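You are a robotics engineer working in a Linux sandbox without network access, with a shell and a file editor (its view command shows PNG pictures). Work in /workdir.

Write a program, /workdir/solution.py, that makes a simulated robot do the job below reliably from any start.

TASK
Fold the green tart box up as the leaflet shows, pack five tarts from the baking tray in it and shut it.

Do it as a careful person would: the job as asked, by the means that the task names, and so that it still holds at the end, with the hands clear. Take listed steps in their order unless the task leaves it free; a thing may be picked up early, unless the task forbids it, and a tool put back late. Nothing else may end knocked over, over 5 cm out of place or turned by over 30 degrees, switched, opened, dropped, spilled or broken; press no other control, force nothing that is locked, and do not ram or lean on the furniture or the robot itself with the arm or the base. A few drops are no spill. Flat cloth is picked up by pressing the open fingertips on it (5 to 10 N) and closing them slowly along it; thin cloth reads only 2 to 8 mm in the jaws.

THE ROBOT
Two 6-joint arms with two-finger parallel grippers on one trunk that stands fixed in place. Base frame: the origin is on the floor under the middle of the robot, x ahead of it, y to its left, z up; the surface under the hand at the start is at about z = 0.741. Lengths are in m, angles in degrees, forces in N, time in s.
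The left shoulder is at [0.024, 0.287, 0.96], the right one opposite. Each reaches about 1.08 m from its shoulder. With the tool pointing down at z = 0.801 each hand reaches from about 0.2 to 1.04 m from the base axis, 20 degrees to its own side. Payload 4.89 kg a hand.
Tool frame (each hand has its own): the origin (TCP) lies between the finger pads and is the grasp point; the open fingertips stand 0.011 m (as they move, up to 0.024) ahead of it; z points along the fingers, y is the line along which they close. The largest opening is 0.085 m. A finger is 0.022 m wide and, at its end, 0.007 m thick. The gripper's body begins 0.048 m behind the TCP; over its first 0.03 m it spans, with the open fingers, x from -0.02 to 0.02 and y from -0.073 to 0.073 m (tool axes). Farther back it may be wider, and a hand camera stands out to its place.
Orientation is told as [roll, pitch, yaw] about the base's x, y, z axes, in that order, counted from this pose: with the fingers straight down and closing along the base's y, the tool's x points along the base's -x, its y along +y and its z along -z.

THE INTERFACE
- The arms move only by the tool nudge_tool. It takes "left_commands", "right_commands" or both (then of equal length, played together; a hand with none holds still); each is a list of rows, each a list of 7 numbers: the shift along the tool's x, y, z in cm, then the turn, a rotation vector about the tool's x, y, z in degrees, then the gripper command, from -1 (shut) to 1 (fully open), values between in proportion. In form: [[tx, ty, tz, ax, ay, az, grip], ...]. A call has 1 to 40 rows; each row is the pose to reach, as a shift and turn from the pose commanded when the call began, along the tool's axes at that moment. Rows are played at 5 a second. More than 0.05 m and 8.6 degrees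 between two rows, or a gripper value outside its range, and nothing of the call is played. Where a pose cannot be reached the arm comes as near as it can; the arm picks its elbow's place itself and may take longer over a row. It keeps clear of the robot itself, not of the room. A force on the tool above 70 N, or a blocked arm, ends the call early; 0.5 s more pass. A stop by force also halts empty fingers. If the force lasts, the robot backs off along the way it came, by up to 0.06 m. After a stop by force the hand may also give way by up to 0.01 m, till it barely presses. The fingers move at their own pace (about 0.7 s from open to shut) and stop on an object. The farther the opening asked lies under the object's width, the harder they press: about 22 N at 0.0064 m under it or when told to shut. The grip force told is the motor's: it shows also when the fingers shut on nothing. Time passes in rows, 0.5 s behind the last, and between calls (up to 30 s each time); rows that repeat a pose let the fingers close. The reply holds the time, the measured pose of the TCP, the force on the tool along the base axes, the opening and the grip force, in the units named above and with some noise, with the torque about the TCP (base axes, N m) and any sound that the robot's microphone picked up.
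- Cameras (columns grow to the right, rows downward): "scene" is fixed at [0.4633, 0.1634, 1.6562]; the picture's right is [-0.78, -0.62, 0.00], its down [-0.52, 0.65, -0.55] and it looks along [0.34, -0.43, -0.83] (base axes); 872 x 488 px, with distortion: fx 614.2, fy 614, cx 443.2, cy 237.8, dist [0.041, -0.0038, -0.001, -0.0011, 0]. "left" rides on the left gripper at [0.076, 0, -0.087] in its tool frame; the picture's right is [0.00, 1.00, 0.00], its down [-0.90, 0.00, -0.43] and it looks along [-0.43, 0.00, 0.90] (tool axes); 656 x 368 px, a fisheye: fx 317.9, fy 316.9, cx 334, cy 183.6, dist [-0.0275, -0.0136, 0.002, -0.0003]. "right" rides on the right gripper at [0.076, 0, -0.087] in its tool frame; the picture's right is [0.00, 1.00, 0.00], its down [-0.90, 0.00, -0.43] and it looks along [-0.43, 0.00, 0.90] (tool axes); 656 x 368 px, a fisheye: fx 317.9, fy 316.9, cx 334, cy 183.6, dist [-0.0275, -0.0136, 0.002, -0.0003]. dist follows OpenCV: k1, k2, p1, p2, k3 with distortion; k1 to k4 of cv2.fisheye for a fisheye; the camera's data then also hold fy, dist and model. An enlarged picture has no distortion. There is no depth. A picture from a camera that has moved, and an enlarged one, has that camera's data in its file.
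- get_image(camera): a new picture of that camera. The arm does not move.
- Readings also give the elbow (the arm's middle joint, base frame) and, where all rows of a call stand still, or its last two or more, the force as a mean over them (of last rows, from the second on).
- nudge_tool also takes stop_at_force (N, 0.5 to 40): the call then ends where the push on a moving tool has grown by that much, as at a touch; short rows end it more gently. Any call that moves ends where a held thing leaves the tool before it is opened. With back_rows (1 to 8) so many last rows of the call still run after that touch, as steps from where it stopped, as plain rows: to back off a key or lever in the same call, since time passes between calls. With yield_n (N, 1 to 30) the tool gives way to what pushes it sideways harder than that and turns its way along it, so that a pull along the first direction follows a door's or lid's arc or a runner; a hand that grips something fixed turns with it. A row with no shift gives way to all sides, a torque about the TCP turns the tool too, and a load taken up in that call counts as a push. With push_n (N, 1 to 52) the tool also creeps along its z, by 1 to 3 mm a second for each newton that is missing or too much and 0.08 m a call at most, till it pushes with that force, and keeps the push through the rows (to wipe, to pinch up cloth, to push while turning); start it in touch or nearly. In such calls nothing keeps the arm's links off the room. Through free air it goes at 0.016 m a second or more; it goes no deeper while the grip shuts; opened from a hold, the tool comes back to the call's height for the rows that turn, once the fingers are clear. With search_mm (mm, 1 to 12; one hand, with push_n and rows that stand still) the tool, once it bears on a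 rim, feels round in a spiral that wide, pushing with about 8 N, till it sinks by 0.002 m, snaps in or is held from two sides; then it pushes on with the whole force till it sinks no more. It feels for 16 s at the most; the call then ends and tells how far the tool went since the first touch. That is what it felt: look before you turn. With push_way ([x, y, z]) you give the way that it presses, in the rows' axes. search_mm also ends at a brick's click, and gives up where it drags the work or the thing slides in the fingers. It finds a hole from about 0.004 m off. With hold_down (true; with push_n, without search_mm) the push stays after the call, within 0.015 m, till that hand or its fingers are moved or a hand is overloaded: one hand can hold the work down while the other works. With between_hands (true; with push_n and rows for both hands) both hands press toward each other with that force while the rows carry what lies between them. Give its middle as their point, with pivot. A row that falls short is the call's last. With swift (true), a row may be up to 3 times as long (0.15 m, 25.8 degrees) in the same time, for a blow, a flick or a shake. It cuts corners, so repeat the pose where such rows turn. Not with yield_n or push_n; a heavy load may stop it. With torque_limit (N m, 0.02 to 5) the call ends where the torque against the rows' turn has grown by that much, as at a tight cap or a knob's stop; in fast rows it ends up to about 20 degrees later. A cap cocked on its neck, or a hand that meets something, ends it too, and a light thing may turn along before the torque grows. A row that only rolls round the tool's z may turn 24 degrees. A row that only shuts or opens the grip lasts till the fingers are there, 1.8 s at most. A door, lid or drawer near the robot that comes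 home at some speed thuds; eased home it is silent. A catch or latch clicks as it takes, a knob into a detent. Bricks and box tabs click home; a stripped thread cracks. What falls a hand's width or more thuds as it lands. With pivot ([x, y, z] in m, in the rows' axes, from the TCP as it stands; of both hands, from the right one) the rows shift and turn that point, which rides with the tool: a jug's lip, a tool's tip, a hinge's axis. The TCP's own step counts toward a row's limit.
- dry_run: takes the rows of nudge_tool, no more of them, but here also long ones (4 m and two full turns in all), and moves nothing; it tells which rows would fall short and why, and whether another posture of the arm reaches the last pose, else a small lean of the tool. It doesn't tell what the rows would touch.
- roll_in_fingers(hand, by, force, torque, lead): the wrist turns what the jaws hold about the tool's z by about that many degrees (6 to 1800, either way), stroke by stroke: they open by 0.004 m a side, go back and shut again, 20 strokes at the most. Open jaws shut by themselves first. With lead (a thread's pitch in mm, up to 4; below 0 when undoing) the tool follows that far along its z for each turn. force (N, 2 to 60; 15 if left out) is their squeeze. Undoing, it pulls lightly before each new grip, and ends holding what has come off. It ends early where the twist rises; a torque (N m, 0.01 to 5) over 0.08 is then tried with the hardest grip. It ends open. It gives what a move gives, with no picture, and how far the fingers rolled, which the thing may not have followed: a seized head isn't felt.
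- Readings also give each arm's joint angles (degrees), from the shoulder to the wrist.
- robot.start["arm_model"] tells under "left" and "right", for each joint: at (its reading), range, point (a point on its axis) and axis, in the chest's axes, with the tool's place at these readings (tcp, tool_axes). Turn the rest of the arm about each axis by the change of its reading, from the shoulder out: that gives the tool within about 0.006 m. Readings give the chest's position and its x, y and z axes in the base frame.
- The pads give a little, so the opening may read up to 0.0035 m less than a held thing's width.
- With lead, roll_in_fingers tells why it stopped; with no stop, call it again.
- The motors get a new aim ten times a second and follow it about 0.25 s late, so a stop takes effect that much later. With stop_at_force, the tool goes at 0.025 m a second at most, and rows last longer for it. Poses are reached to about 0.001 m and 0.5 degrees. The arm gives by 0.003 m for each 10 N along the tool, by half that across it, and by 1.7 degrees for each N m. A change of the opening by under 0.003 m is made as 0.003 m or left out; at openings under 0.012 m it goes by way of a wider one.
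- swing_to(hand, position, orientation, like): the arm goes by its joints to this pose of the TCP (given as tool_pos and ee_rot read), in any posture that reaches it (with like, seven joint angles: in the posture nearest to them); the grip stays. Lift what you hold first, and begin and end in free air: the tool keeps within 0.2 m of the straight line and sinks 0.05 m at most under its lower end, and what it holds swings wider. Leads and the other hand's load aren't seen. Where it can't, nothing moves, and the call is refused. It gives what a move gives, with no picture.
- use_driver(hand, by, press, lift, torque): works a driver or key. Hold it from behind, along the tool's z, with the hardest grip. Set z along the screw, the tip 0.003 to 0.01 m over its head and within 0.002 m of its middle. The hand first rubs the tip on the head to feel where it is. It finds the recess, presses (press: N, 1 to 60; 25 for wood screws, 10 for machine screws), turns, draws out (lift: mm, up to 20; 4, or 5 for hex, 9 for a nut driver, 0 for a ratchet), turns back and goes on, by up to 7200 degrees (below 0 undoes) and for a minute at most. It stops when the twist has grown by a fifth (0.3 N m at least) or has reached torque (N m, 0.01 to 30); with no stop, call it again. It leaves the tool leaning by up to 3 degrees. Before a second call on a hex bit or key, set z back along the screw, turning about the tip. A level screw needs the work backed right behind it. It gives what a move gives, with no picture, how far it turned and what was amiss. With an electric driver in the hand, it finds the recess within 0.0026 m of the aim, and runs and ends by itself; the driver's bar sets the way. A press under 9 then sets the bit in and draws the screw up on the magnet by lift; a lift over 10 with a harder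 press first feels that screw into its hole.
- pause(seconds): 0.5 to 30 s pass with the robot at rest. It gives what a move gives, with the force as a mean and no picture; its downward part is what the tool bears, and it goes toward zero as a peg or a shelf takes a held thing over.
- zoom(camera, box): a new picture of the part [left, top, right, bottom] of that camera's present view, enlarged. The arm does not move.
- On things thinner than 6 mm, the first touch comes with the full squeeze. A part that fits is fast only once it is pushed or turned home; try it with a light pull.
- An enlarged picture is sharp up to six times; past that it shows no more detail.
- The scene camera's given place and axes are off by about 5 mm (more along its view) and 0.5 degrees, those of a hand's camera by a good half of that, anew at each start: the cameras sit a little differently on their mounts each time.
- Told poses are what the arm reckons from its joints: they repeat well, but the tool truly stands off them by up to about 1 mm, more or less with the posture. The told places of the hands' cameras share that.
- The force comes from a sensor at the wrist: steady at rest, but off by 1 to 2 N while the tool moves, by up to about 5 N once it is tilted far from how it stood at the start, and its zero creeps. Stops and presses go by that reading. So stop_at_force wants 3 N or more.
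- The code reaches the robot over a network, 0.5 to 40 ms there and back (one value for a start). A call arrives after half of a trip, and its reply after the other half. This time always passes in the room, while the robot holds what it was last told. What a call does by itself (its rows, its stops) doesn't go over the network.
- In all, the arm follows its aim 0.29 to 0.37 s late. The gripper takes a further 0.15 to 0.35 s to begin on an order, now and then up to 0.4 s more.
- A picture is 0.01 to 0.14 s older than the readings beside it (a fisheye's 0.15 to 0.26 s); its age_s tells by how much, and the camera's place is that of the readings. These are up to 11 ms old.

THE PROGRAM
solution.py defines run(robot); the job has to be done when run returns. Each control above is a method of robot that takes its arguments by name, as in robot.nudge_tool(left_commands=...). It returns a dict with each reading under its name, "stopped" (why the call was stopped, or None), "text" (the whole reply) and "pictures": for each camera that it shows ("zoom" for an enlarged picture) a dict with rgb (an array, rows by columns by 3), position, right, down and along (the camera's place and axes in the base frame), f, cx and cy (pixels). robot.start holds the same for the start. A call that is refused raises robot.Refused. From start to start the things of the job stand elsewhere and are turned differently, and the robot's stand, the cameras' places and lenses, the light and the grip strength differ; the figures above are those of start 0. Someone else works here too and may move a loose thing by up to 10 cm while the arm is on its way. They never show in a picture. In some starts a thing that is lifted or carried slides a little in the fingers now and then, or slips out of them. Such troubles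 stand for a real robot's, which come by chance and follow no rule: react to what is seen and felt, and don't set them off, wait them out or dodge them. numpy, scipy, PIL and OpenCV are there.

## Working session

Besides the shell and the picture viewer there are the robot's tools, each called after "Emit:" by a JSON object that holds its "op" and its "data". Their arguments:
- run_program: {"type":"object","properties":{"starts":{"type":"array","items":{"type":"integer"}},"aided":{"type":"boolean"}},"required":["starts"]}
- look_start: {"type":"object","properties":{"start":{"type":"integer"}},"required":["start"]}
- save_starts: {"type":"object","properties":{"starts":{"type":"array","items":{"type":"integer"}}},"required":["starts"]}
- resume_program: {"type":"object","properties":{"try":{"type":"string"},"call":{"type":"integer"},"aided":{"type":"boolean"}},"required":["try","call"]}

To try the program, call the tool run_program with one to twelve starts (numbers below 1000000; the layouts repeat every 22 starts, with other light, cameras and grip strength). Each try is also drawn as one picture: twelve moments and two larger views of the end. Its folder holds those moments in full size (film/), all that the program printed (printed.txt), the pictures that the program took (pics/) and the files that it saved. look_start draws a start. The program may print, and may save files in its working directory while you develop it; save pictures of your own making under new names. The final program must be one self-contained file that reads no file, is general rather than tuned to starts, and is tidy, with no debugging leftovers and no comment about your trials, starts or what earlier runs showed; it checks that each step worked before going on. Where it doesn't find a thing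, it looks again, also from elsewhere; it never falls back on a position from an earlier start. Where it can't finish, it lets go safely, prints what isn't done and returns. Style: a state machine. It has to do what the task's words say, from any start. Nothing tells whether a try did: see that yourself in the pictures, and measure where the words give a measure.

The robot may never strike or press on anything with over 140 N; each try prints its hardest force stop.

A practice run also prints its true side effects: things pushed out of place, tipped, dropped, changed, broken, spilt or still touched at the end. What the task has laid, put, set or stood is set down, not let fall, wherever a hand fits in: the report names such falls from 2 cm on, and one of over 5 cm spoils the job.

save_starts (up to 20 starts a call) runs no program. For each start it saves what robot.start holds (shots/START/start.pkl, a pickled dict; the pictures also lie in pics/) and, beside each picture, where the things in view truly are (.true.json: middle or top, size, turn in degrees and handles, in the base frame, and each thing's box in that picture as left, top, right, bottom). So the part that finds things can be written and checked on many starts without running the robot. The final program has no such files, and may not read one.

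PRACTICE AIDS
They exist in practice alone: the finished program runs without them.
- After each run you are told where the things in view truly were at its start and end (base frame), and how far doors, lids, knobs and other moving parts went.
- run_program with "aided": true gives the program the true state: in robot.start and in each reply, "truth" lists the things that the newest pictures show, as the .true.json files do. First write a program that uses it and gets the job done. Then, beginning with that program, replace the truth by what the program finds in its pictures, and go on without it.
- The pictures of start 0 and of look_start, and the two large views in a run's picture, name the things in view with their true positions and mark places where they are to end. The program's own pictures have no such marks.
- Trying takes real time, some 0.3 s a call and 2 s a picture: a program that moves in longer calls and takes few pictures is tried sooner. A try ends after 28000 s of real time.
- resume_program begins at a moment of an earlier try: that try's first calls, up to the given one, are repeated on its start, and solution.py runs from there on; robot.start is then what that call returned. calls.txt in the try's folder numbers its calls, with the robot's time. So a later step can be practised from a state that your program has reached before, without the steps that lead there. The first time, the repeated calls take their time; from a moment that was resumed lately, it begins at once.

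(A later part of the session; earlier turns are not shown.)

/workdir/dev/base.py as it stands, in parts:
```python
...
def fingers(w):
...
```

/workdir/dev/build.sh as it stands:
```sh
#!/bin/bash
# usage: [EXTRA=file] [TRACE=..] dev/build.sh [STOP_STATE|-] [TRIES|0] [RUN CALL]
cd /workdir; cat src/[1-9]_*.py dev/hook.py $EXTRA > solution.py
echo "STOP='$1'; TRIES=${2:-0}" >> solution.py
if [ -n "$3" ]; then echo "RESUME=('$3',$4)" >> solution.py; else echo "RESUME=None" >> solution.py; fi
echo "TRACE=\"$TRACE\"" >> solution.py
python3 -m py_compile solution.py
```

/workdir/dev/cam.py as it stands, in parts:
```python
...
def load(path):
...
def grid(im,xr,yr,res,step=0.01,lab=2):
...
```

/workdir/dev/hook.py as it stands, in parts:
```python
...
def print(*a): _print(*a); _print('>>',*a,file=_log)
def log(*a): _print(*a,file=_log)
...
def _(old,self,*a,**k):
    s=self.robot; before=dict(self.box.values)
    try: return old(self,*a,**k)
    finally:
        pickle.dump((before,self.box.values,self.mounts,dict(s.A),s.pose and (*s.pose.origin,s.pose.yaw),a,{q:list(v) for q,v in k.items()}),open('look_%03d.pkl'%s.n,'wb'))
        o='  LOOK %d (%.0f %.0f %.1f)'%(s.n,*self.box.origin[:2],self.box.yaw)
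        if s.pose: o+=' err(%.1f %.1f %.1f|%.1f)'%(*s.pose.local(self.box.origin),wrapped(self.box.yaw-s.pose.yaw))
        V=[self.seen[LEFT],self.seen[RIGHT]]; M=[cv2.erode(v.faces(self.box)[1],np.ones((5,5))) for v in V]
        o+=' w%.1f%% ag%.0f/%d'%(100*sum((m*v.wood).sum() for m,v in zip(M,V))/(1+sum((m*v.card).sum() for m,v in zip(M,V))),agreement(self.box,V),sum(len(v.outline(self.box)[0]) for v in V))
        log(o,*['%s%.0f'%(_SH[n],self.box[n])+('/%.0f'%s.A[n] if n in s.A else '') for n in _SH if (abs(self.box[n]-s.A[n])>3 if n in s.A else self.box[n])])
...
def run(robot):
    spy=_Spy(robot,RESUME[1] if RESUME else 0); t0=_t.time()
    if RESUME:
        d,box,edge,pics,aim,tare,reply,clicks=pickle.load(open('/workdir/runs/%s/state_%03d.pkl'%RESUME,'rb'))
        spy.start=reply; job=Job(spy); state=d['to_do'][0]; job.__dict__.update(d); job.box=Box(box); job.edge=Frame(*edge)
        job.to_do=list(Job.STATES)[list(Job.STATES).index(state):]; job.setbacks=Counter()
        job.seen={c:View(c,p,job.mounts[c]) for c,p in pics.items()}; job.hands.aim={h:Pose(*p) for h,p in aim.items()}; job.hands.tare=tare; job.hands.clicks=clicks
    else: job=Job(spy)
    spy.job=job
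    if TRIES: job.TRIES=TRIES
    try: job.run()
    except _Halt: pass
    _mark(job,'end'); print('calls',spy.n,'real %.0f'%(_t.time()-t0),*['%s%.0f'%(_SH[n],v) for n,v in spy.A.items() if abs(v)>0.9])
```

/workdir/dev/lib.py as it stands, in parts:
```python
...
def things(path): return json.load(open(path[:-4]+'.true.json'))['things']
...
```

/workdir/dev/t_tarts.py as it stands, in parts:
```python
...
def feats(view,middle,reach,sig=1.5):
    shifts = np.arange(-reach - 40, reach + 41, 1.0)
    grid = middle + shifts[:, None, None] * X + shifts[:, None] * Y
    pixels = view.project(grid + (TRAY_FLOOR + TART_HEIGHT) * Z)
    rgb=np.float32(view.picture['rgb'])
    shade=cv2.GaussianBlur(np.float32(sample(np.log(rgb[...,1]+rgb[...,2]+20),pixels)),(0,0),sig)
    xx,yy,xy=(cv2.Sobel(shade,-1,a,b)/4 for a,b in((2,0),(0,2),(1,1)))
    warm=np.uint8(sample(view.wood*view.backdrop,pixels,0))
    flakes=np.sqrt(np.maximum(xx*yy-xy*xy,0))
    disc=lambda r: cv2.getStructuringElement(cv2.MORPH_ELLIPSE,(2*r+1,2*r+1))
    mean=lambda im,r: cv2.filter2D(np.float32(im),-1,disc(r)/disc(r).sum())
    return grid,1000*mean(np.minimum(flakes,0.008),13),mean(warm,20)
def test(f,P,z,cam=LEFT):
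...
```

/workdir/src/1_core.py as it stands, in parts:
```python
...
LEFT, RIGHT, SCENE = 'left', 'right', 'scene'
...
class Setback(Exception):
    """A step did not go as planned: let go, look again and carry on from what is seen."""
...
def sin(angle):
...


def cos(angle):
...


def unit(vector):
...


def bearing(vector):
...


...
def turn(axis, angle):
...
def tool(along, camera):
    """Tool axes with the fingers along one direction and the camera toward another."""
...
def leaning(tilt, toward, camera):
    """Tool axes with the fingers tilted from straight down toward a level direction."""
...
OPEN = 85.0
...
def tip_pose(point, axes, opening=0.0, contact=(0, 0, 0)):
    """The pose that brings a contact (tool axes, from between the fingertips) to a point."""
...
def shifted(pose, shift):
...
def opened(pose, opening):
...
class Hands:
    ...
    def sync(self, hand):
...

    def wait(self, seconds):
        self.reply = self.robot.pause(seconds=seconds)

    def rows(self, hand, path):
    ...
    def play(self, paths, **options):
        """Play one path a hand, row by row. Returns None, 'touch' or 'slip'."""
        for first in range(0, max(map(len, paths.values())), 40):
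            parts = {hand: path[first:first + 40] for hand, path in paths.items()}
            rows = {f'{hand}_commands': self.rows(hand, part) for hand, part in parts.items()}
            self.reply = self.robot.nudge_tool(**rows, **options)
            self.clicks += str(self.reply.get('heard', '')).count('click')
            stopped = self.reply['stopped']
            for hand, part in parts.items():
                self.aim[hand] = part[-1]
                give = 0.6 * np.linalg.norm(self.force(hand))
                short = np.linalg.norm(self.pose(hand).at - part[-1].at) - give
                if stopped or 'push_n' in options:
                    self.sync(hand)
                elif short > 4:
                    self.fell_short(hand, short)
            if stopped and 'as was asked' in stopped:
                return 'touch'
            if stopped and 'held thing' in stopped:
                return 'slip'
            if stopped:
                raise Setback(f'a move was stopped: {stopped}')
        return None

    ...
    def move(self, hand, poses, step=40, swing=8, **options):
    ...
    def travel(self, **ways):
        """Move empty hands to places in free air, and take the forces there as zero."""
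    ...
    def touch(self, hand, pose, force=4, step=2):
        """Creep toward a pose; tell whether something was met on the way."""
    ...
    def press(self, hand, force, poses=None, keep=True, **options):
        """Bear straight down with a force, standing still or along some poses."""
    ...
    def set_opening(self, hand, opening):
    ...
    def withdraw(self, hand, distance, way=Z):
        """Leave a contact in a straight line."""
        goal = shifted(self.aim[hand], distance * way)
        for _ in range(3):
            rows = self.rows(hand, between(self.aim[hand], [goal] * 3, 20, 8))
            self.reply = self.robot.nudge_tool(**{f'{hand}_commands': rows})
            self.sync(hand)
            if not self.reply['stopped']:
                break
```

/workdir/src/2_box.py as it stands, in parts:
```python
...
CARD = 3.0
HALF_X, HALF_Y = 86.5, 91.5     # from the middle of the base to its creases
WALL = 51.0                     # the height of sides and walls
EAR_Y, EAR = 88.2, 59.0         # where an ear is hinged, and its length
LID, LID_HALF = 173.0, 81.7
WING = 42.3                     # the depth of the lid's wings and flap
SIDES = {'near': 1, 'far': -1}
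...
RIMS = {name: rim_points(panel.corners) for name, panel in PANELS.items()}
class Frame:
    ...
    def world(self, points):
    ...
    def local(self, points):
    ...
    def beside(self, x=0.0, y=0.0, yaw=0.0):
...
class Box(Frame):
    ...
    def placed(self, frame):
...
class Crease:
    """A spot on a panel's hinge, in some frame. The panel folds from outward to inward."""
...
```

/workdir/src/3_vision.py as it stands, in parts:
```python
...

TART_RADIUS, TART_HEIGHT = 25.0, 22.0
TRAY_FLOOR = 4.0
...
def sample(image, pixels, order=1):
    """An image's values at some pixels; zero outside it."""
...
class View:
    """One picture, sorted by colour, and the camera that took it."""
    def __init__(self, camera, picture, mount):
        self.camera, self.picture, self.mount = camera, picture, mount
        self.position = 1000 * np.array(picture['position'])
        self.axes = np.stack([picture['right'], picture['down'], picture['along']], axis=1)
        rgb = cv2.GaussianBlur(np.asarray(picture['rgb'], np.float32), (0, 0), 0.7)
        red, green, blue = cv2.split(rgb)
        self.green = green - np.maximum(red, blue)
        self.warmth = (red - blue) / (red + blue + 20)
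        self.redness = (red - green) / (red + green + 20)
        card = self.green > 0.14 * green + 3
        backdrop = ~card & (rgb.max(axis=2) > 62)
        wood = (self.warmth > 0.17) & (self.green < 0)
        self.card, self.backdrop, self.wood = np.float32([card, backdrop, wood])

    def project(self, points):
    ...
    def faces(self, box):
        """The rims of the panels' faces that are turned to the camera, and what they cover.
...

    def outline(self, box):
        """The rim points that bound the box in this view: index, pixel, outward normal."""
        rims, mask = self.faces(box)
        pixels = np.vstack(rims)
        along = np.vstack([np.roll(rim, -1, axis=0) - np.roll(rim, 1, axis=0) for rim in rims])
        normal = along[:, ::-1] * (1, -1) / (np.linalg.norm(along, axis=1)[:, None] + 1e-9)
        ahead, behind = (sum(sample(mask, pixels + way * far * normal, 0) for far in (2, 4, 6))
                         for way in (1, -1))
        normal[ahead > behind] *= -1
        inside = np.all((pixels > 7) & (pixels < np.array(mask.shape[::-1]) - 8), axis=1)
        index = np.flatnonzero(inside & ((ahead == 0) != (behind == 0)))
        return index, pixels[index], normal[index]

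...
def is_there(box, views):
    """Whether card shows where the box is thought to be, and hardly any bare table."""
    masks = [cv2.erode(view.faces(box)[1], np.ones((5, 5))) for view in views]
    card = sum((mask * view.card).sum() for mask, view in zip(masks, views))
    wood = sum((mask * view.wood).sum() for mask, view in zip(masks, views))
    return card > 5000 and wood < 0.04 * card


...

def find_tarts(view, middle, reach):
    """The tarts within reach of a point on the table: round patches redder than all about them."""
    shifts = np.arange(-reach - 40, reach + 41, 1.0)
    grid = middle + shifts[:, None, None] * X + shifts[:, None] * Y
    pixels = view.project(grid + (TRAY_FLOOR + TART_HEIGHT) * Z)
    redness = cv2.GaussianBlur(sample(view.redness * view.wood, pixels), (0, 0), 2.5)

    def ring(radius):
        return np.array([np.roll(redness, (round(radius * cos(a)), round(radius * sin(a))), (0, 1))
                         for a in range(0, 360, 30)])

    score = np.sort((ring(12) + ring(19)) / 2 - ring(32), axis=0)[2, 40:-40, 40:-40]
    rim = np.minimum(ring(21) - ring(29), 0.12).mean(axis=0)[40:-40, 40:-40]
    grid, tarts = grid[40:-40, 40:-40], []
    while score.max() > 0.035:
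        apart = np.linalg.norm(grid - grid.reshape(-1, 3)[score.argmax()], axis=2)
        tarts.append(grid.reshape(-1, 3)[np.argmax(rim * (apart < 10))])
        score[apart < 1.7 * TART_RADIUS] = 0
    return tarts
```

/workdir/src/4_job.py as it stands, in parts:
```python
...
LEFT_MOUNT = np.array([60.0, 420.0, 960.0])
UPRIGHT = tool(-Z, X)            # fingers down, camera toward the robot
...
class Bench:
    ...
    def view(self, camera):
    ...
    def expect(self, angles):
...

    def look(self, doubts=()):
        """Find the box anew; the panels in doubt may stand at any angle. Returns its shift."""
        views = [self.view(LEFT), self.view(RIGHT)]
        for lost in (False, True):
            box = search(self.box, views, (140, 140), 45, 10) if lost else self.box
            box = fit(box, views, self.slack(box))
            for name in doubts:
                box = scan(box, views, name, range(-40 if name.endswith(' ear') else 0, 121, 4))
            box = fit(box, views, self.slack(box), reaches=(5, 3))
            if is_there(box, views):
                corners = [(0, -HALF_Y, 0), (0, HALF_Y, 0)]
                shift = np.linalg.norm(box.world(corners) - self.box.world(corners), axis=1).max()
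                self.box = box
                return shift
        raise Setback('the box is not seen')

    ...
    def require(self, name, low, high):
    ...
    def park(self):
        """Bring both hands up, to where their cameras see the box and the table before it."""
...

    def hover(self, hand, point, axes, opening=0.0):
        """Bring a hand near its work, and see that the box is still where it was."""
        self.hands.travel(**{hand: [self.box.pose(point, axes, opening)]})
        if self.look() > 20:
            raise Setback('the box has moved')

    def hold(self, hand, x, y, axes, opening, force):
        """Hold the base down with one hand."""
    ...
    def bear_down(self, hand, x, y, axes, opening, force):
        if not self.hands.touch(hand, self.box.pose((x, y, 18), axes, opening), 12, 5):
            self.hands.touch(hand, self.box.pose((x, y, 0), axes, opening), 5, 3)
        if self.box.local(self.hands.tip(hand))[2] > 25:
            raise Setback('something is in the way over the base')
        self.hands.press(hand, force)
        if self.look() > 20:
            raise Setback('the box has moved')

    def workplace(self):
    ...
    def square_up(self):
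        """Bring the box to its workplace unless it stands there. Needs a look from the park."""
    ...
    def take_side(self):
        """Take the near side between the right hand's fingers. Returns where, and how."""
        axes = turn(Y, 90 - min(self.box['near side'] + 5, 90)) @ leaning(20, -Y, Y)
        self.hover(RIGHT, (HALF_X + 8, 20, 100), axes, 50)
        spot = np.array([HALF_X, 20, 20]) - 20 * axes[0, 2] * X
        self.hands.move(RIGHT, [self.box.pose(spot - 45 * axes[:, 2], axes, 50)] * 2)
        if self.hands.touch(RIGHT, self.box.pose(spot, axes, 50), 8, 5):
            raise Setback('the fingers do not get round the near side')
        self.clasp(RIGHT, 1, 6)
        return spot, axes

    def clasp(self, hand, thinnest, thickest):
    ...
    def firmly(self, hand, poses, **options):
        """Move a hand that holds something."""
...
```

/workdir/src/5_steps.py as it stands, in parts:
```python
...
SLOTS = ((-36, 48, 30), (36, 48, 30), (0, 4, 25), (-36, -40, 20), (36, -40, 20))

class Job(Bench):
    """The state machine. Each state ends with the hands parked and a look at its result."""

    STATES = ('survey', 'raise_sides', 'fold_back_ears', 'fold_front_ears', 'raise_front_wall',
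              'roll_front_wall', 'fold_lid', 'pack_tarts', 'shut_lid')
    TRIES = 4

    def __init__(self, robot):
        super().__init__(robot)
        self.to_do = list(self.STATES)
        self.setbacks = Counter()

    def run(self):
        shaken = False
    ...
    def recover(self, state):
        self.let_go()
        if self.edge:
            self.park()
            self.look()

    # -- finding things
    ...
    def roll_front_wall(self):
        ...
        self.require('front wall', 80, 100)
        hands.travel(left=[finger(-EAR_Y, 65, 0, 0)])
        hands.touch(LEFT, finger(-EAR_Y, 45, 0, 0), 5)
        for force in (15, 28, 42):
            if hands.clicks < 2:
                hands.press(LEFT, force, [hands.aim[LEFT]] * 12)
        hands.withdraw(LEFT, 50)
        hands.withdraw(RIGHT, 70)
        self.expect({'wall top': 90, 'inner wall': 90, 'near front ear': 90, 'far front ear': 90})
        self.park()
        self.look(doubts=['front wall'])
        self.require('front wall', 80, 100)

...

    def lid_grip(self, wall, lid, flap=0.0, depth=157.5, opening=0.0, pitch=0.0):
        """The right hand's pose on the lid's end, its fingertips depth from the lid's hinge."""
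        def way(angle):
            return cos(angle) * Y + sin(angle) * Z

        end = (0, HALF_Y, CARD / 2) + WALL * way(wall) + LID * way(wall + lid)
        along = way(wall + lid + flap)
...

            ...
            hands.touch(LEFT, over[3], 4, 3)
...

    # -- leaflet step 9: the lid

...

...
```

```bash
cd /workdir && sed -i 's/mean(np.minimum(flakes,0.008),13)/mean(np.clip(flakes-0.008,0,0.025),13)/' dev/t_tarts.py && python3 dev/t_tarts.py
```

```text
0 [-0.0, 2.6, -0.0, 1.4, 1.1] false 0.6 [690. -96.] med 0.00
1 [2.0, 1.2, 1.4, 1.1, 1.1] false 0.5 [731. 182.] med 0.00
2 [0.4, 0.5, 0.4, 0.3, 0.2] false 0.5 [774. 278.] med 0.00
3 [0.0, 1.0, 0.0, 0.0, 0.7] false 0.5 [766. 274.] med 0.01
4 [3.8, 2.9, 3.0, 2.7, 2.7] false 0.7 [798. 350.] med 0.01
5 [1.8, 2.0, 1.5, 1.7, 0.0] false 2.6 [1130.  210.] med 0.00
6 [2.2, 2.1, 1.9, 2.1, 1.8] false 1.0 [1059.  258.] med 0.00
7 [3.3, 3.2, -0.0, 2.2, -0.0] false 1.1 [674. 345.] med 0.01
8 [1.7, 0.0, 0.0, 0.0, 0.0] false 0.3 [728.  93.] med 0.00
9 [2.7, 2.2, 2.7, 2.1, 2.4] false 1.1 [743. 310.] med 0.01
10 [1.3, 1.0, 1.3, 0.0, 0.9] false 0.3 [762. 187.] med 0.00
11 [3.3, 2.5, 2.3, 0.0, 0.0] false 0.9 [950. 298.] med 0.01
12 [3.0, -0.0, 3.3, -0.0, 1.6] false 0.6 [775. 251.] med 0.01
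13 [2.2, 0.0, 0.0, 1.7, 0.0] false 2.3 [763. 350.] med 0.00
14 [1.1, 1.3, 1.1, 0.7, 0.9] false 1.4 [680. 344.] med 0.00
15 [1.1, 1.0, 0.6, 0.9, 0.5] false 1.4 [812. 350.] med 0.00
16 [1.0, -0.0, 1.3, -0.0, 0.6] false 1.0 [629. 224.] med 0.00
17 [1.0, 0.9, 0.0, 1.3, 0.7] false 1.9 [1130.  -69.] med 0.00
059_start17 [1.9, 1.7, 1.7, 2.1, 1.8] false 2.2 [ 933. -248.] med 0.00
059_start17 [0.0, 0.0, 5.1, 5.3, 0.0] false 0.5 [ 932. -197.] med 0.01
18 [3.6, 3.2, 3.2, 3.4, 3.5] false 1.1 [954. 350.] med 0.03
19 [-0.0, 0.2, -0.0, 0.1, 0.1] false 0.2 [1124.   64.] med 0.00
```

```bash
cd /workdir && python3 - <<'E'
import re
p='src/3_vision.py'; s=open(p).read()
s=s.replace("""        self.redness = (red - green) / (red + green + 20)
""","""        self.shade = np.log(green + blue + 20)
""")
s=s.replace("""        wood = (self.warmth > 0.17) & (self.green < 0)
""","""        usual = np.median(np.append(self.warmth[self.warmth > 0.2], 0.3))
        wood = (self.warmth > 0.68 * usual) & (self.green < 0)
""")
s=s.replace('''    masks = [cv2.erode(view.faces(box)[1], np.ones((5, 5))) for view in views]
    card = sum((mask * view.card).sum() for mask, view in zip(masks, views))
    wood = sum((mask * view.wood).sum() for mask, view in zip(masks, views))
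    return card > 5000 and wood < 0.04 * card
''','''    card, wood = np.sum([view.cover(box) for view in views], axis=0)
    return card > 5000 and wood < 0.04 * card
''')
s=s.replace('''    def outline(self, box):''','''    def cover(self, box):
        """How many of the box's pixels show card, and how many wood (which tarts pass for)."""
        mask = cv2.erode(self.faces(box)[1], np.ones((5, 5)))
        card = (mask * self.card).sum()
        inside = box.world(0.85 * RIMS['base'] + TART_HEIGHT * Z)
        cv2.fillPoly(mask, [np.int32(self.project(inside))], 0)
        return card, (mask * self.wood).sum()

    def outline(self, box):''')
s=s[:s.index('def find_tarts')]+'''class TopView:
    """Part of a picture, redrawn from straight above at the height of the tarts' tops."""

    def __init__(self, view, middle, reach):
        shifts = np.arange(-reach - 30, reach + 31, 1.0)
        self.grid = middle + shifts[:, None, None] * X + shifts[:, None] * Y
        pixels = view.project(self.grid + (TRAY_FLOOR + TART_HEIGHT) * Z)
        self.shade = cv2.GaussianBlur(sample(view.shade, pixels), (0, 0), 1.5)
        self.brown = self.spread(sample(view.wood * view.backdrop, pixels, 0), 19) > 0.92
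        self.brown &= np.linalg.norm(self.grid - middle, axis=2) < reach
        warmth = cv2.GaussianBlur(sample(view.warmth, pixels), (0, 0), 1.2)
        lit = sample(view.card + view.backdrop, pixels, 0)
        steps = (self.ring(warmth, 20) - self.ring(warmth, 27)) * self.ring(lit, 29)
        self.roundness = np.clip(steps / 0.15, 0, 1).mean(axis=0)
        self.rim = np.clip(self.ring(warmth, 22) - self.ring(warmth, 26), 0, 0.2).mean(axis=0)

    @staticmethod
    def spread(image, radius):
        disc = cv2.getStructuringElement(cv2.MORPH_ELLIPSE, (2 * radius + 1,) * 2)
        return cv2.filter2D(image, -1, disc / disc.sum())

    @staticmethod
    def ring(image, radius):
        return np.array([np.roll(image, (round(radius * cos(a)), round(radius * sin(a))), (0, 1))
                         for a in range(0, 360, 20)])

    def peaks(self, score, least):
        score, points, found = score * self.brown, self.grid.reshape(-1, 3), []
        while score.max() > least:
            apart = np.linalg.norm(self.grid - points[score.argmax()], axis=2)
            found.append(points[np.argmax(self.rim * (apart < 14))])
            score[apart < 1.6 * TART_RADIUS] = 0
        return found

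    def discs(self, least=0.6):
        """Where brown discs of a tart's size show, the clearest first."""
        return self.peaks(self.roundness, least)

    def flakes(self):
        xx, yy, xy = (cv2.Sobel(self.shade, -1, *order) / 4 for order in ((2, 0), (0, 2), (1, 1)))
        spots = np.clip(np.sqrt(np.maximum(xx * yy - xy * xy, 0)) - 0.008, 0, 0.025)
        return 1000 * np.percentile(self.ring(self.spread(spots, 7), 7), 25, axis=0)

    def tarts(self):
        """Where tarts show from near by: their almond flakes tell them from the wood."""
        return self.peaks(self.flakes() * (self.roundness > 0.1), 1.2)
'''
open(p,'w').write(s)
h=open('dev/hook.py').read()
h=h.replace("V=[self.seen[LEFT],self.seen[RIGHT]]; M=[cv2.erode(v.faces(self.box)[1],np.ones((5,5))) for v in V]","V=[self.seen[LEFT],self.seen[RIGHT]]; M=np.sum([v.cover(self.box) for v in V],axis=0)")
h=h.replace("100*sum((m*v.wood).sum() for m,v in zip(M,V))/(1+sum((m*v.card).sum() for m,v in zip(M,V)))","100*M[1]/(1+M[0])")
open('dev/hook.py','w').write(h)
E
cat > dev/t_tarts.py <<'E'
exec(open('/workdir/dev/lib.py').read())
def test(f,P,z,cam=LEFT,mount=np.zeros(6)):
    t0=time.time(); v=View(cam,load(f),mount); m=np.r_[830,50,z]
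    T=TopView(v,m,350); grid=T.grid; o=f.split('/')[1]
    d=np.linalg.norm(grid[...,None,:2]-P[:,:2],axis=-1)
    for s in (T.roundness,T.flakes()*(T.roundness>0.1)):
        s=s*T.brown
        bad=s*(d.min(-1)>40)
        o+=' | '+' '.join('%.2f'%float((s*(d[...,i]<9)).max()) for i in range(len(P)))+' false %.2f %s'%(bad.max(),grid.reshape(-1,3)[bad.argmax()][:2])
    print(o,'%.1fs'%(time.time()-t0))
for s in range(20):
    T=things(f'shots/{s}/pics/000_scene.png')+things(f'shots/{s}/pics/000_left.png')
    P=np.unique(1000*np.array([t['centre'] for t in T if t['name']=='tart']),axis=0)
    test(f'shots/{s}/pics/000_left.png',P,P[0,2]-15)
    if s==17:
        for n in (294,297): test(f'runs/059_start17/pics/{n}_left.png',P,733)
        P[0,:2]=(641,-329);P[2,:2]=(708,-325)
        test('runs/059_start17/pics/319_left.png',P,733);test('runs/059_start17/pics/320_right.png',P,733)
E
python3 dev/t_tarts.py
```

```text
0 | 0.00 1.00 0.00 1.00 0.84 false 0.55 [ 751. -123.] | -0.00 0.72 -0.00 0.36 0.11 false 0.36 [ 679. -101.] 0.7s
1 | 1.00 1.00 1.00 1.00 0.96 false 0.50 [642. -31.] | 0.82 0.16 0.33 0.28 0.06 false 0.34 [600. 141.] 0.6s
2 | 0.96 1.00 1.00 1.00 1.00 false 0.54 [ 784. -182.] | 0.08 0.11 0.11 0.00 0.02 false 0.27 [588. 192.] 0.6s
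3 | 0.00 0.81 0.00 0.43 0.30 false 0.54 [607. -30.] | 0.00 0.13 0.00 0.00 0.00 false 0.38 [767. 262.] 0.6s
4 | 1.00 1.00 0.93 1.00 0.94 false 0.51 [638.  46.] | 1.10 1.25 0.78 1.38 0.80 false 0.24 [682. 249.] 0.6s
5 | 1.00 1.00 0.81 0.87 0.00 false 0.51 [819. -34.] | 0.72 0.92 0.38 0.44 0.00 false 0.16 [758. 283.] 0.5s
6 | 1.00 1.00 1.00 1.00 1.00 false 0.49 [ 900. -112.] | 1.32 1.27 1.04 1.04 1.02 false 0.25 [710. 247.] 0.6s
7 | 0.98 0.89 0.00 1.00 0.00 false 0.49 [662. -20.] | 1.35 1.37 0.00 0.91 0.00 false 0.13 [ 564. -142.] 0.6s
8 | 0.92 0.00 0.00 0.00 0.00 false 0.51 [708.  57.] | 0.64 -0.00 -0.00 -0.00 -0.00 false 1.70 [ 578. -136.] 0.6s
9 | 1.00 1.00 0.97 1.00 0.95 false 0.51 [745. -68.] | 1.11 0.49 0.91 0.58 0.31 false 0.19 [613. 261.] 0.5s
10 | 1.00 0.78 0.78 0.00 0.85 false 0.50 [750. -17.] | 0.58 0.36 0.41 0.00 0.21 false 1.70 [707. 375.] 0.5s
11 | 0.98 1.00 0.95 1.00 0.00 false 0.50 [770. 223.] | 0.90 0.75 0.74 0.69 0.00 false 0.06 [592. -53.] 0.6s
12 | 1.00 0.00 0.80 0.00 0.93 false 0.51 [758.  40.] | 1.15 0.00 0.83 0.00 0.16 false 0.06 [588. 160.] 0.5s
13 | 1.00 0.00 0.00 0.80 0.00 false 0.51 [897. -77.] | 1.15 0.00 0.00 0.66 0.00 false 0.20 [711. 146.] 0.5s
14 | 1.00 1.00 1.00 0.95 0.95 false 0.55 [592. 286.] | 0.31 0.26 0.15 0.10 0.06 false 0.23 [613. 274.] 0.6s
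15 | 1.00 1.00 1.00 0.99 0.95 false 0.48 [570. 258.] | 0.33 0.06 0.08 0.12 0.00 false 0.32 [614. 234.] 0.6s
16 | 0.99 0.00 1.00 0.00 0.96 false 0.50 [745.  34.] | 0.24 0.00 0.39 0.00 0.01 false 0.41 [627. 322.] 0.6s
17 | 1.00 1.00 0.00 0.80 0.91 false 0.49 [ 717. -168.] | 0.15 0.16 -0.00 0.19 0.04 false 0.07 [569. 163.] 0.6s
059_start17 | 1.00 1.00 1.00 1.00 1.00 false 0.40 [ 597. -162.] | 0.93 0.85 0.96 0.95 0.78 false 0.39 [926. 195.] 0.6s
059_start17 | 0.00 0.00 1.00 0.78 0.00 false 0.44 [ 627. -157.] | 0.00 0.00 4.31 4.57 0.00 false 0.19 [ 790. -196.] 0.5s
059_start17 | 0.00 1.00 0.00 1.00 1.00 false 0.41 [ 597. -162.] | 0.00 0.76 0.00 0.64 0.62 false 0.28 [ 678. -125.] 0.6s
059_start17 | 0.00 0.92 0.00 1.00 0.90 false 0.51 [ 709. -146.] | 0.00 0.00 0.00 0.01 0.02 false 0.90 [598. 177.] 0.6s
18 | 1.00 1.00 0.99 1.00 0.96 false 0.49 [ 845. -141.] | 1.91 1.65 1.02 1.54 1.26 false 0.25 [682.  53.] 0.7s
19 | 0.00 1.00 0.00 1.00 0.89 false 0.49 [664.  -2.] | 0.00 0.01 0.00 0.00 0.00 false 0.02 [797. 231.] 1.0s
```

```bash
cd /workdir && python3 - <<'E'
p='src/3_vision.py'; s=open(p).read()
s=s[:s.index('class TopView')]+'''def smeared(image, radius):
    disc = cv2.getStructuringElement(cv2.MORPH_ELLIPSE, (2 * radius + 1,) * 2)
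    return cv2.filter2D(image, -1, disc / disc.sum())


def around(image, radius):
    """For each pixel, the image's values on a circle round it."""
    return np.array([np.roll(image, (round(radius * cos(a)), round(radius * sin(a))), (0, 1))
                     for a in range(0, 360, 20)])


def find_tarts(view, middle, reach):
    """The tarts within reach of a point on the table: brown discs with almond flakes on them.

    On the bare table only the flakes tell a tart from the wood, and only from near by.
    """
    shifts = np.arange(-reach - 30, reach + 31, 1.0)
    grid = middle + shifts[:, None, None] * X + shifts[:, None] * Y
    pixels = view.project(grid + (TRAY_FLOOR + TART_HEIGHT) * Z)
    brown = sample(view.wood * view.backdrop, pixels, 0)
    warmth = cv2.GaussianBlur(sample(view.warmth, pixels), (0, 0), 1.2)
    lit = around(sample(view.card + view.backdrop, pixels, 0), 29)
    roundness = np.clip((around(warmth, 20) - around(warmth, 27)) * lit / 0.15, 0, 1).mean(axis=0)
    shade = cv2.GaussianBlur(sample(view.shade, pixels), (0, 0), 1.5)
    xx, yy, xy = (cv2.Sobel(shade, -1, *order) / 4 for order in ((2, 0), (0, 2), (1, 1)))
    specks = np.clip(np.sqrt(np.maximum(xx * yy - xy * xy, 0)) - 0.008, 0, 0.025)
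    flakes = np.sort(around(smeared(specks * (smeared(brown, 5) > 0.9), 7), 7), axis=0)[3]
    score = (roundness + np.minimum(300 * flakes, 0.62)) * (smeared(brown, 19) > 0.92)
    score[np.linalg.norm(grid - middle, axis=2) > reach] = 0
    rim = np.clip(around(warmth, 22) - around(warmth, 26), 0, 0.2).mean(axis=0)
    points, tarts = grid.reshape(-1, 3), []
    while score.max() > 0.7:
        apart = np.linalg.norm(grid - points[score.argmax()], axis=2)
        tarts.append(points[np.argmax(rim * (apart < 14))])
        score[apart < 1.6 * TART_RADIUS] = 0
    return tarts
'''
open(p,'w').write(s)
E
cat > dev/t_tarts.py <<'E'
exec(open('/workdir/dev/lib.py').read())
def test(f,P,z,cam=LEFT,mount=np.zeros(6),m=(830,50)):
    v=View(cam,load(f),mount); m=np.r_[m,z]
    F=find_tarts(v,m,350)
    d=[np.linalg.norm(t[:2]-P[:,:2],axis=1).min() for t in F]
    print(f.split('/')[1],' '.join('%.0f'%e if e<12 else str(t[:2]) for e,t in zip(d,F)),end=' | ')
for s in range(20):
    T=things(f'shots/{s}/pics/000_scene.png')+things(f'shots/{s}/pics/000_left.png')
    P=np.unique(1000*np.array([t['centre'] for t in T if t['name']=='tart']),axis=0)
    test(f'shots/{s}/pics/000_left.png',P,P[0,2]-15); test(f'shots/{s}/pics/000_scene.png',P,P[0,2]-15); print()
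    if s==17:
        M=pickle.load(open('runs/059_start17/state_250.pkl','rb'))[0]['mounts']
        for n in (294,297): test(f'runs/059_start17/pics/{n}_left.png',P,733,LEFT,M[LEFT])
        P[0,:2]=(641,-329);P[2,:2]=(708,-325)
        test('runs/059_start17/pics/319_left.png',P,733,LEFT,M[LEFT],(780,-100));test('runs/059_start17/pics/320_right.png',P,733,RIGHT,M[RIGHT],(780,-100)); print()
E
python3 dev/t_tarts.py
```

```text
0 10 10 [930. -10.] | 0 10 8 9 9 | 
1 5 5 5 5 7 | 1 10 12 [849.  84.] 11 12 | 
2 9 8 9 9 8 | 2 10 10 10 10 11 | 
3 [871. 209.] [941. 220.] [951. 152.] | 3 [909. 139.] [982. 150.] [834. 127.] [896. 210.] [971. 222.] | 
4 7 7 8 9 9 | 4 [792. 169.] 11 [692. 152.] [737. 212.] | 
5 4 4 4 5 | 5 [776. 121.] [803. 183.] [870. 152.] | 
6 2 6 4 4 5 | 6 9 9 8 9 [522.  -5.] | 
7 6 9 6 | 7 8 8 8 9 9 | 
8 4 | 8 7 7 8 7 6 | 
9 7 7 7 6 6 | 9 [801.  68.] [723. 137.] [789. 219.] [794. 143.] [716. 212.] | 
10 2 1 2 3 | 10 4 5 6 4 8 | 
11 6 8 7 8 | 11 [726. 318.] [787. 356.] | 
12 5 4 2 | 12 9 6 8 8 7 | 
13 3 2 | 13 7 9 11 10 11 | 
14 6 6 7 8 9 | 14 9 8 10 | 
15 4 4 5 5 8 | 15 7 7 7 9 7 | 
16 2 2 4 | 16 9 8 9 10 9 | 
17 5 5 6 6 | 17 6 6 6 7 8 | 
059_start17 2 2 3 3 2 | 059_start17 1 3 | 059_start17 2 2 3 3 3 | 059_start17 3 3 5 6 7 | 
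18 1 4 2 3 4 | 18 [789.  52.] [838. 110.] [735.  99.] [783. 156.] [830. 212.] | 
19 4 4 5 | 19 11 11 10 11 10 | 
```

```bash
cd /workdir && cat > /tmp/t.py <<'E'
exec(open('/workdir/dev/lib.py').read())
M=pickle.load(open('runs/059_start17/state_250.pkl','rb'))[0]['mounts']
P=np.array([(641,-329),(708,-325),(857,44),(832,-27),(790,68)],float)
for TART_HEIGHT in (19,22,25,27,29):
  for f,c in (('319_left',LEFT),('320_right',RIGHT)):
    v=View(c,load(f'runs/059_start17/pics/{f}.png'),M[c]); F=np.array(find_tarts(v,np.array([780,-100,733.]),330))[:,:2]
    print(TART_HEIGHT,c,[tuple(map(int,F[np.linalg.norm(F-p,axis=1).argmin()]-p)) for p in P])
E
python3 /tmp/t.py
```

```text
19 left [(-1, 1), (0, 1), (0, 0), (-1, 0), (-1, 0)]
19 right [(0, -2), (0, -2), (0, -2), (-1, -2), (-1, -2)]
22 left [(-1, 3), (-1, 3), (-2, -1), (-3, 0), (-2, -1)]
22 right [(0, -3), (-1, -3), (-2, -7), (-2, -5), (-2, -6)]
25 left [(-1, 6), (-2, 5), (-4, -2), (-5, 0), (-4, -2)]
25 right [(1, -4), (-2, -3), (-3, -10), (-3, -8), (-3, -10)]
27 left [(-1, 7), (-2, 7), (-6, -3), (-6, 0), (-5, -2)]
27 right [(1, -4), (-2, -4), (-4, -13), (-4, -10), (-3, -12)]
29 left [(-1, 9), (-3, 8), (-7, -3), (-7, -1), (-6, -3)]
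29 right [(1, -5), (-2, -5), (-5, -15), (-5, -12), (-4, -15)]
```

```bash
cd /workdir && python3 - <<'E'
def sub(p,a,b):
    s=open(p).read(); assert s.count(a)==1,(a,s.count(a)); open(p,'w').write(s.replace(a,b))
sub('src/3_vision.py','TART_RADIUS, TART_HEIGHT = 25.0, 22.0','TART_RADIUS, TART_HEIGHT = 25.0, 18.0')
p='src/1_core.py'
sub(p,'''    def wait(self, seconds):
        self.reply = self.robot.pause(seconds=seconds)
''','''    def note(self, reply):
        self.reply = reply
        self.clicks += str(reply.get('heard', '')).count('click')

    def wait(self, seconds):
        self.note(self.robot.pause(seconds=seconds))
''')
sub(p,'''            self.reply = self.robot.nudge_tool(**rows, **options)
            self.clicks += str(self.reply.get('heard', '')).count('click')
''','''            self.note(self.robot.nudge_tool(**rows, **options))
''')
sub(p,"self.reply = self.robot.nudge_tool(**{f'{hand}_commands': rows})","self.note(self.robot.nudge_tool(**{f'{hand}_commands': rows}))")
p='src/4_job.py'
sub(p,'''    def look(self, doubts=()):''','''    def look(self, doubts=(), cameras=(LEFT, RIGHT)):''')
sub(p,'''        views = [self.view(LEFT), self.view(RIGHT)]
        for lost''','''        views = [self.view(camera) for camera in cameras]
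        for lost''')
sub(p,'''    def hover(self, hand, point, axes, opening=0.0):
        """Bring a hand near its work, and see that the box is still where it was."""
        self.hands.travel(**{hand: [self.box.pose(point, axes, opening)]})
        if self.look() > 20:
            raise Setback('the box has moved')
''','''    def confirm(self, cameras=(LEFT, RIGHT)):
        if self.look(cameras=cameras) > 20:
            raise Setback('the box has moved')

    def review(self, doubts=()):
        self.park()
        self.look(doubts)

    def hover(self, hand, point, axes, opening=0.0):
        """Bring a hand near its work, and see that the box is still where it was."""
        self.hands.travel(**{hand: [self.box.pose(point, axes, opening)]})
        self.confirm()
''')
sub(p,'''        self.hands.press(hand, force)
        if self.look() > 20:
            raise Setback('the box has moved')
''','''        self.hands.press(hand, force)
        self.confirm()
''')
sub(p,'''            self.park()
            self.look()
        raise''','''            self.review()
        raise''')
sub(p,'''        self.hover(RIGHT, (HALF_X + 8, 20, 100), axes, 50)
        spot = np.array([HALF_X, 20, 20]) - 20 * axes[0, 2] * X
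        self.hands.move(RIGHT, [self.box.pose(spot - 45 * axes[:, 2], axes, 50)] * 2)
        if self.hands.touch(RIGHT, self.box.pose(spot, axes, 50), 8, 5):''','''        opening = 24 if self.box['inner wall'] > 60 else 50
        self.hover(RIGHT, (HALF_X + 8, 20, 100), axes, opening)
        spot = np.array([HALF_X, 20, 20]) - 20 * axes[0, 2] * X
        self.hands.move(RIGHT, [self.box.pose(spot - 45 * axes[:, 2], axes, opening)] * 2)
        if self.hands.touch(RIGHT, self.box.pose(spot, axes, opening), 8, 5):''')
p='src/5_steps.py'
s=open(p).read()
import re
s=re.sub(r"self\.park\(\)\n +self\.look\((doubts=)?(.*)\)\n",r"self.review(\2)\n",s)
s='''SLOTS = ((-34, 47), (34, 47), (0, 3), (-34, -41), (34, -41))    # for the tarts, in packing order
TART_GRIP = 46.8                 # the opening that holds a tart with 1 to 2 N
TART_LEAN, TART_TIP = 28, 15.5   # the fingers' lean, and their tips' height, at a tart
DEEP, SHALLOW = 156.0, 182.0     # from the lid's hinge to fingertips that hold lid or flap
'''+s[s.index('\n\nclass Job'):]
s=s.replace('''    STATES = ('survey', 'raise_sides', 'fold_back_ears', 'fold_front_ears', 'raise_front_wall',
              'roll_front_wall', 'fold_lid', 'pack_tarts', 'shut_lid')
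''','''    # The states in their order, each with the panels that it may leave at any angle if it fails.
    STATES = {
        'survey': [],
        'raise_sides': ['near side', 'far side'],
        'fold_back_ears': ['near back ear', 'far back ear'],
        'fold_front_ears': ['near front ear', 'far front ear'],
        'raise_front_wall': ['front wall'],
        'roll_front_wall': ['front wall', 'wall top'],
        'raise_back_wall': ['back wall', 'lid'],
        'fold_wings': ['back wall', 'near wing', 'far wing'],
        'fold_flap': ['back wall', 'flap'],
        'pack_tarts': [],
        'shut_lid': ['back wall', 'lid'],
    }
''')
s=s.replace("""        if self.edge:
            self.review()""","""        if self.edge:
            self.review(self.STATES[state])""")
s=s.replace("self.expect({'wall top': 90, 'inner wall': 90, 'near front ear': 90, 'far front ear': 90})","self.expect({'near front ear': 90, 'far front ear': 90})")
a=s.index('    def lid_grip'); b=s.index('    # -- leaflet step 9')
s=s[:a]+'''    def lid_grip(self, wall, lid, flap=0.0, depth=DEEP, pitch=0.0):
        """The right hand's pose on the lid's end, its fingertips depth from the lid's hinge."""
        def way(angle):
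            return cos(angle) * Y + sin(angle) * Z

        end = (0, HALF_Y, CARD / 2) + WALL * way(wall) + LID * way(wall + lid)
        along = way(wall + lid + flap)
        return self.pitched(pitch, end + (depth - LID) * along, tool(-along, X))

    def pitched(self, pitch, point, axes):
        """A pose on the box while that is tipped up on its front edge."""
        pivot, tip = (0, -HALF_Y - CARD / 2, 0), turn(X, pitch)
        return self.box.pose(pivot + tip @ np.subtract(point, pivot), tip @ axes)

    def take_lid(self, depth):
        """Take the lid's end, which stands in the air, between the right hand's fingers."""
        def round_end(depth):
            angles = (self.box[name] for name in ('back wall', 'lid', 'flap'))
            return opened(self.lid_grip(*angles, depth), 60)

        self.hands.travel(right=[shifted(round_end(275), 40 * Z), round_end(265)])
        self.confirm()
        if self.hands.touch(RIGHT, round_end(depth), 8, 5):
            raise Setback("the fingers do not get round the lid's end")
        self.clasp(RIGHT, 1, 6)

    def take_flat_lid(self):
        """Tip the box up by its front wall, so that the right hand gets round the lid's end."""
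        hands, axes = self.hands, leaning(20, -X, X)

        def wall_grip(pitch):
            return self.pitched(pitch, (0, -EAR_Y, 24), axes)

        self.hover(LEFT, (20, -EAR_Y, 100), axes, 40)
        if hands.touch(LEFT, opened(wall_grip(0), 40), 8, 5):
            raise Setback('the fingers do not get round the front wall')
        self.clasp(LEFT, 6, 14)
        hands.travel(right=[opened(self.lid_grip(0, 0, depth=265, pitch=30), 70)])
        self.firmly(LEFT, [wall_grip(pitch) for pitch in range(0, 31, 3)])
        if hands.touch(RIGHT, opened(self.lid_grip(0, 0, pitch=30), 70), 8, 5):
            raise Setback("the fingers do not get round the lid's end")
        self.clasp(RIGHT, 1, 6)
        lowered = range(0, 31, 3)
        if hands.play({LEFT: [wall_grip(30 - angle) for angle in lowered],
                       RIGHT: [self.lid_grip(0.3 * angle, 0.8 * angle, pitch=30 - angle)
                               for angle in lowered]}):
            raise Setback('the box slipped out of the fingers')
        self.expect({'back wall': 10, 'lid': 23})
        hands.set_opening(LEFT, 40)
        hands.withdraw(LEFT, 80)

    def leave_lid(self):
        self.hands.set_opening(RIGHT, 60)
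        self.hands.withdraw(RIGHT, 90, -self.hands.aim[RIGHT].axes[:, 2])
        self.expect({'back wall': 37, 'lid': 8})

    def raise_back_wall(self):
        """Swing the lid up while pulling on it, so that the back wall's crease does the folding."""
        hands = self.hands
        self.square_up()
        if self.box['back wall'] + self.box['lid'] < 20:
            self.take_flat_lid()
        else:
            self.take_lid(DEEP)
        self.hold(LEFT, 0, 50, leaning(35, Y, X), 0, 30)
        for start, end, rest in ((33, 50, 4), (50, 70, 4), (70, 90, 4), (90, 105, 20)):
            swing = [self.lid_grip(angle - 20, 20) for angle in np.linspace(start, end, 8)]
            self.firmly(RIGHT, swing + swing[-1:] * rest,
                        push_n=10, push_way=[0, 0, -1], hold_down=True)
        self.firmly(RIGHT, [self.lid_grip(80, 18), self.lid_grip(68, 14)])
        hands.sync(RIGHT)
        self.firmly(RIGHT, [self.lid_grip(wall, 10) for wall in (60, 50, 40, 36)])
        hands.withdraw(LEFT, 120, unit(Z - 0.5 * Y))
        self.leave_lid()
        self.review(['back wall'])
        self.require('back wall', 20, 80)

    def fold_wings(self):
        """With the lid held upright, turn each wing toward the left hand, which folds it."""
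        self.square_up()
        self.take_lid(DEEP)
        home, lid_y = self.box, HALF_Y + WALL * cos(70)
        raising = ((36, 10), (45, 13), (57, 16), (70, 20))
        turning = ((0, 0, 0), (-30, 35, 10), (-90, 20, 50), (-90, -20, 78))

        def swing(places):
            for x, y, yaw in places:
                self.box = self.box.placed(home.beside(x, lid_y + y, yaw).beside(y=-lid_y))
                self.firmly(RIGHT, [self.lid_grip(70, 20)], step=20, swing=5)

        self.firmly(RIGHT, [self.lid_grip(*stage) for stage in raising[1:]], step=20)
        if self.box['near wing'] < 86:
            self.fold_wing('near', self.box.beside(y=lid_y))
        if self.box['far wing'] < 86:
            swing(turning[1:])
            self.fold_wing('far', self.box.beside(y=lid_y))
            self.hands.travel(left=[home.pose((60, -260, 260), UPRIGHT)])
            swing(turning[-2::-1])
        self.firmly(RIGHT, [self.lid_grip(*stage) for stage in raising[::-1]], step=20)
        self.leave_lid()
        self.review(self.STATES['fold_wings'])
        for side in SIDES:
            self.require(f'{side} wing', 86, 115)

    def fold_wing(self, side, lid):
        sx = SIDES[side]
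        crease = Crease(lid, (sx * LID_HALF, 0, 166), sx * X, -Y, WING, 70)

        def push(angle, back=0):
            heading = np.interp(angle, (0, 160), (20, 55))
            pose = crease.push(angle, 30, tool((-sx * cos(heading), sin(heading), -0.6), -Z))
            return shifted(pose, -back * pose.axes[:, 2])

        self.hands.travel(left=[push(-20, 80), push(-20)])
        self.hands.move(LEFT, [push(angle) for angle in np.linspace(-10, 90, 12)])
        self.hands.move(LEFT, [push(angle) for angle in np.linspace(98, 174, 12)] + [push(174)] * 26)
        self.hands.move(LEFT, [push(angle) for angle in np.linspace(174, 75, 10)] + [push(75, 80)])
        self.hands.travel(left=[push(120, 200)])
        self.expect({f'{side} wing': 94})

    def fold_flap(self):
        """Take the flap alone and bend it. It is left short of square: its spring against the
        inner wall is what keeps the lid shut."""
        self.square_up()
        self.take_lid(SHALLOW)
        most = 115 + 10 * (self.box['flap'] > 35)
        bend = ((30, 12, 12), (15, 20, 30), (5, 25, 60), (0, 25, 90)) + ((0, 25, most),) * 3
        ease = ((0, 25, 90), (10, 20, 60), (32, 10, 56))
        for stages in (bend, ease):
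            self.firmly(RIGHT, [self.lid_grip(*stage, SHALLOW) for stage in stages], step=20)
        self.leave_lid()
        self.expect({'flap': 58})
        self.review(self.STATES['fold_flap'])
        self.require('flap', 45, 85)

    # -- packing

    def pack_tarts(self):
        for _ in range(12):
            self.square_up()
            inside = find_tarts(self.seen[RIGHT], self.box.origin, 90)
            free = [slot for slot in SLOTS if not any(self.fills(tart, slot) for tart in inside)]
            if not free:
                return
            self.pack_tart(self.seek_tart(inside), *free[0])
            self.review()
        raise Setback('the tarts do not stay in the fingers')

    def fills(self, tart, slot):
        return np.linalg.norm(self.box.local(tart)[:2] - slot) < 11

    def unpacked(self, tarts):
        """Those of some tarts that are not in their slots yet, the nearest to the box first."""
        loose = [tart for tart in tarts if self.edge.local(tart)[0] < -15
                 and not any(self.fills(tart, slot) for slot in SLOTS)]
        return sorted(loose, key=lambda tart: np.linalg.norm(tart - self.box.origin))

    @staticmethod
    def over_tart(tart, height, opening):
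        heading = turn(Z, max(bearing(tart - LEFT_MOUNT) - 25, -90)) @ X
        return tip_pose(tart + height * Z, leaning(TART_LEAN, heading, heading), opening)

    def seek_tart(self, inside):
        """Bring the left hand over the next tart, looking at one likely spot after another."""
        middle = self.box.world((-120, -300, 0))
        spots = self.unpacked(inside + find_tarts(self.seen[LEFT], middle, 280))
        spots += [self.box.world((x, y, 0)) for x in (-60, -200) for y in (-180, -320, -460)]
        while spots:
            spot = spots.pop(0)
            self.hands.travel(left=[self.over_tart(spot, 100, OPEN)])
            near = self.unpacked(find_tarts(self.view(LEFT), spot, 150))
            for tart in near:
                if np.linalg.norm(tart - spot) < 25:
                    return tart
            spots[:0] = near[:1]
        raise Setback('no more tarts are seen')

    def pack_tart(self, tart, x, y):
        hands = self.hands
        hands.travel(left=[self.over_tart(tart, 48, 61)])
        still = find_tarts(self.view(LEFT), tart, 12)
        if not still or hands.touch(LEFT, self.over_tart(still[0], TART_TIP, 61), 4, 3):
            return hands.withdraw(LEFT, 60)
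        grip = self.over_tart(still[0], TART_TIP, TART_GRIP)
        hands.move(LEFT, [self.over_tart(still[0], TART_TIP, 53)] * 3 + [grip] * 4)
        hands.move(LEFT, [shifted(grip, 30 * Z)] * 2, step=8)
        try:
            self.confirm([RIGHT])
        except Setback:
            self.set_down(grip)
            raise
        # At the sides the hand leans inward, or its knuckle would come down on the wall.
        axes = turn(Y, -8 * np.sign(x)) @ leaning(TART_LEAN, Y, Y)
        height = TART_TIP + CARD - TRAY_FLOOR + 1.5 * (x != 0)
        before, above, place = (self.box.pose((x, spot, height + z), axes, TART_GRIP)
                                for spot, z in ((-130, 60), (y, 60), (y, 0)))
        if np.linalg.norm(tart - self.box.origin) < 190:
            before = shifted(grip, 60 * Z)
        if self.carry_tart([before, above]) and self.carry_tart([shifted(place, 26 * Z)]):
            self.set_down(place)

    def carry_tart(self, poses):
        """Carry the tart along some poses; tell whether it is still in the fingers."""
        while find_tarts(self.view(LEFT), self.hands.tip(LEFT) - TART_TIP * Z, 15):
            if not self.hands.move(LEFT, poses, step=12, swing=5):
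                return True
        return False

    def set_down(self, place):
        hands = self.hands
        hands.touch(LEFT, place, 4, 3)
        hands.move(LEFT, [tip_pose(hands.tip(LEFT), place.axes, 56)] * 4)
        hands.withdraw(LEFT, 60)

'''+s[b:]
open(p,'w').write(s)
h=open('dev/hook.py').read()
h=h.replace("state=d['to_do'][0];","state={'fold_lid':'raise_back_wall'}.get(d['to_do'][0],d['to_do'][0]);")
open('dev/hook.py','w').write(h)
E
dev/build.sh - 1 059_start17 196
```

```text
(no output)
```

Emit:
{"op": "resume_program", "data": {"try": "059_start17", "call": 196, "aided": true}}

```text
start 17: the program ran to its end; ended at 773 s after 182 calls; force stops 0; side effects: none; picture: runs/062_start17/film.png
truly, at the start (base frame, m): green tart box middle [0.712, -0.378, 0.734], turned -155.0 degrees; tart middle [0.764, -0.002, 0.748], turned -50.0 degrees; green tart box inside top [0.713, -0.38, 0.736], turned -155.0 degrees; tart middle [0.806, -0.097, 0.748], turned 0.0 degrees; tart middle [0.857, 0.044, 0.748], turned 160.0 degrees; tart middle [0.832, -0.027, 0.748], turned -100.0 degrees; tart middle [0.79, 0.068, 0.748], turned -150.0 degrees; green tart box right side middle [0.61, -0.425, 0.734], turned to 0.0 degrees (shut 90.0, open 0.0); green tart box right front ear middle [0.561, -0.318, 0.734], turned to -0.0 degrees (shut 90.0, open 0.0); green tart box front wall middle [0.663, -0.271, 0.734], turned to -0.0 degrees (shut 90.0, open 0.0); green tart box wall top middle [0.651, -0.245, 0.734], turned to -0.0 degrees (shut 90.0, open 0.0); green tart box inner wall middle [0.64, -0.219, 0.734], turned to 0.0 degrees (shut 90.0, open 0.0); green tart box right back ear middle [0.659, -0.531, 0.734],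 turned to 0.0 degrees (shut 90.0, open 0.0); green tart box back wall middle [0.761, -0.485, 0.734], turned to -0.0 degrees (shut 90.0, open 0.0); green tart box left side middle [0.814, -0.331, 0.734], turned to 0.0 degrees (shut 90.0, open 0.0); green tart box left front ear middle [0.765, -0.225, 0.734], turned to -0.0 degrees (shut 90.0, open 0.0)
truly, at the end (base frame, m): green tart box inside top [0.667, -0.268, 0.736], turned -178.0 degrees; green tart box wall top middle [0.664, -0.178, 0.786], turned to 80.3 degrees (shut 90.0, open 0.0); green tart box back wall middle [0.67, -0.358, 0.76], turned to 89.9 degrees (shut 90.0, open 0.0); green tart box front wall middle [0.664, -0.174, 0.76], turned to 89.5 degrees (shut 90.0, open 0.0); green tart box inner wall middle [0.664, -0.181, 0.761], turned to 98.7 degrees (shut 90.0, open 0.0); green tart box lid middle [0.667, -0.271, 0.783], turned to 91.4 degrees (shut 90.0, open 0.0); green tart box lid flap middle [0.664, -0.185, 0.76], turned to 88.9 degrees (shut 90.0, open 0.0); baking tray middle [0.798, -0.014, 0.738], turned 160.0 degrees; green tart box left side middle [0.754, -0.263, 0.76], turned to 89.3 degrees (shut 90.0, open 0.0); green tart box right lid wing middle [0.587, -0.271, 0.763], turned to 96.9 degrees (shut 90.0, open 0.0); green tart box right side middle [0.58, -0.269, 0.76], turned to 89.3 degrees (shut 90.0, open 0.0)
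truly, parts that move: green tart box right side turns from 90 (shut) to 0 (open) degrees: 0 at the start, 0 to 90 on the way, 89.3 at the end; green tart box right front ear turns from 90 (shut) to 0 (open) degrees: -0 at the start, -0 to 90.8 on the way, 89.6 at the end; green tart box front wall turns from 90 (shut) to 0 (open) degrees: -0 at the start, -0 to 90.5 on the way, 89.5 at the end; green tart box wall top turns from 90 (shut) to 0 (open) degrees: -0 at the start, -0.1 to 97.9 on the way, 80.3 at the end; green tart box inner wall turns from 90 (shut) to 0 (open) degrees: 0 at the start, 0 to 111.6 on the way, 98.7 at the end; green tart box right back ear turns from 90 (shut) to 0 (open) degrees: 0 at the start, 0 to 90 on the way, 89.6 at the end; green tart box back wall turns from 90 (shut) to 0 (open) degrees: -0 at the start, -0.2 to 90.5 on the way, 89.9 at the end; green tart box left side turns from 90 (shut) to 0 (open) degrees: 0 at the start, 0 to 90.2 on the way, 89.3 at the end
Done: the box is folded, holds five tarts and is shut.
calls 378 real 494 WT80 FB90 NB90 FW90 IW99 BW90 FF90 LID91 FWG98 NF90 NS89 FS89 FL89 NW97
```

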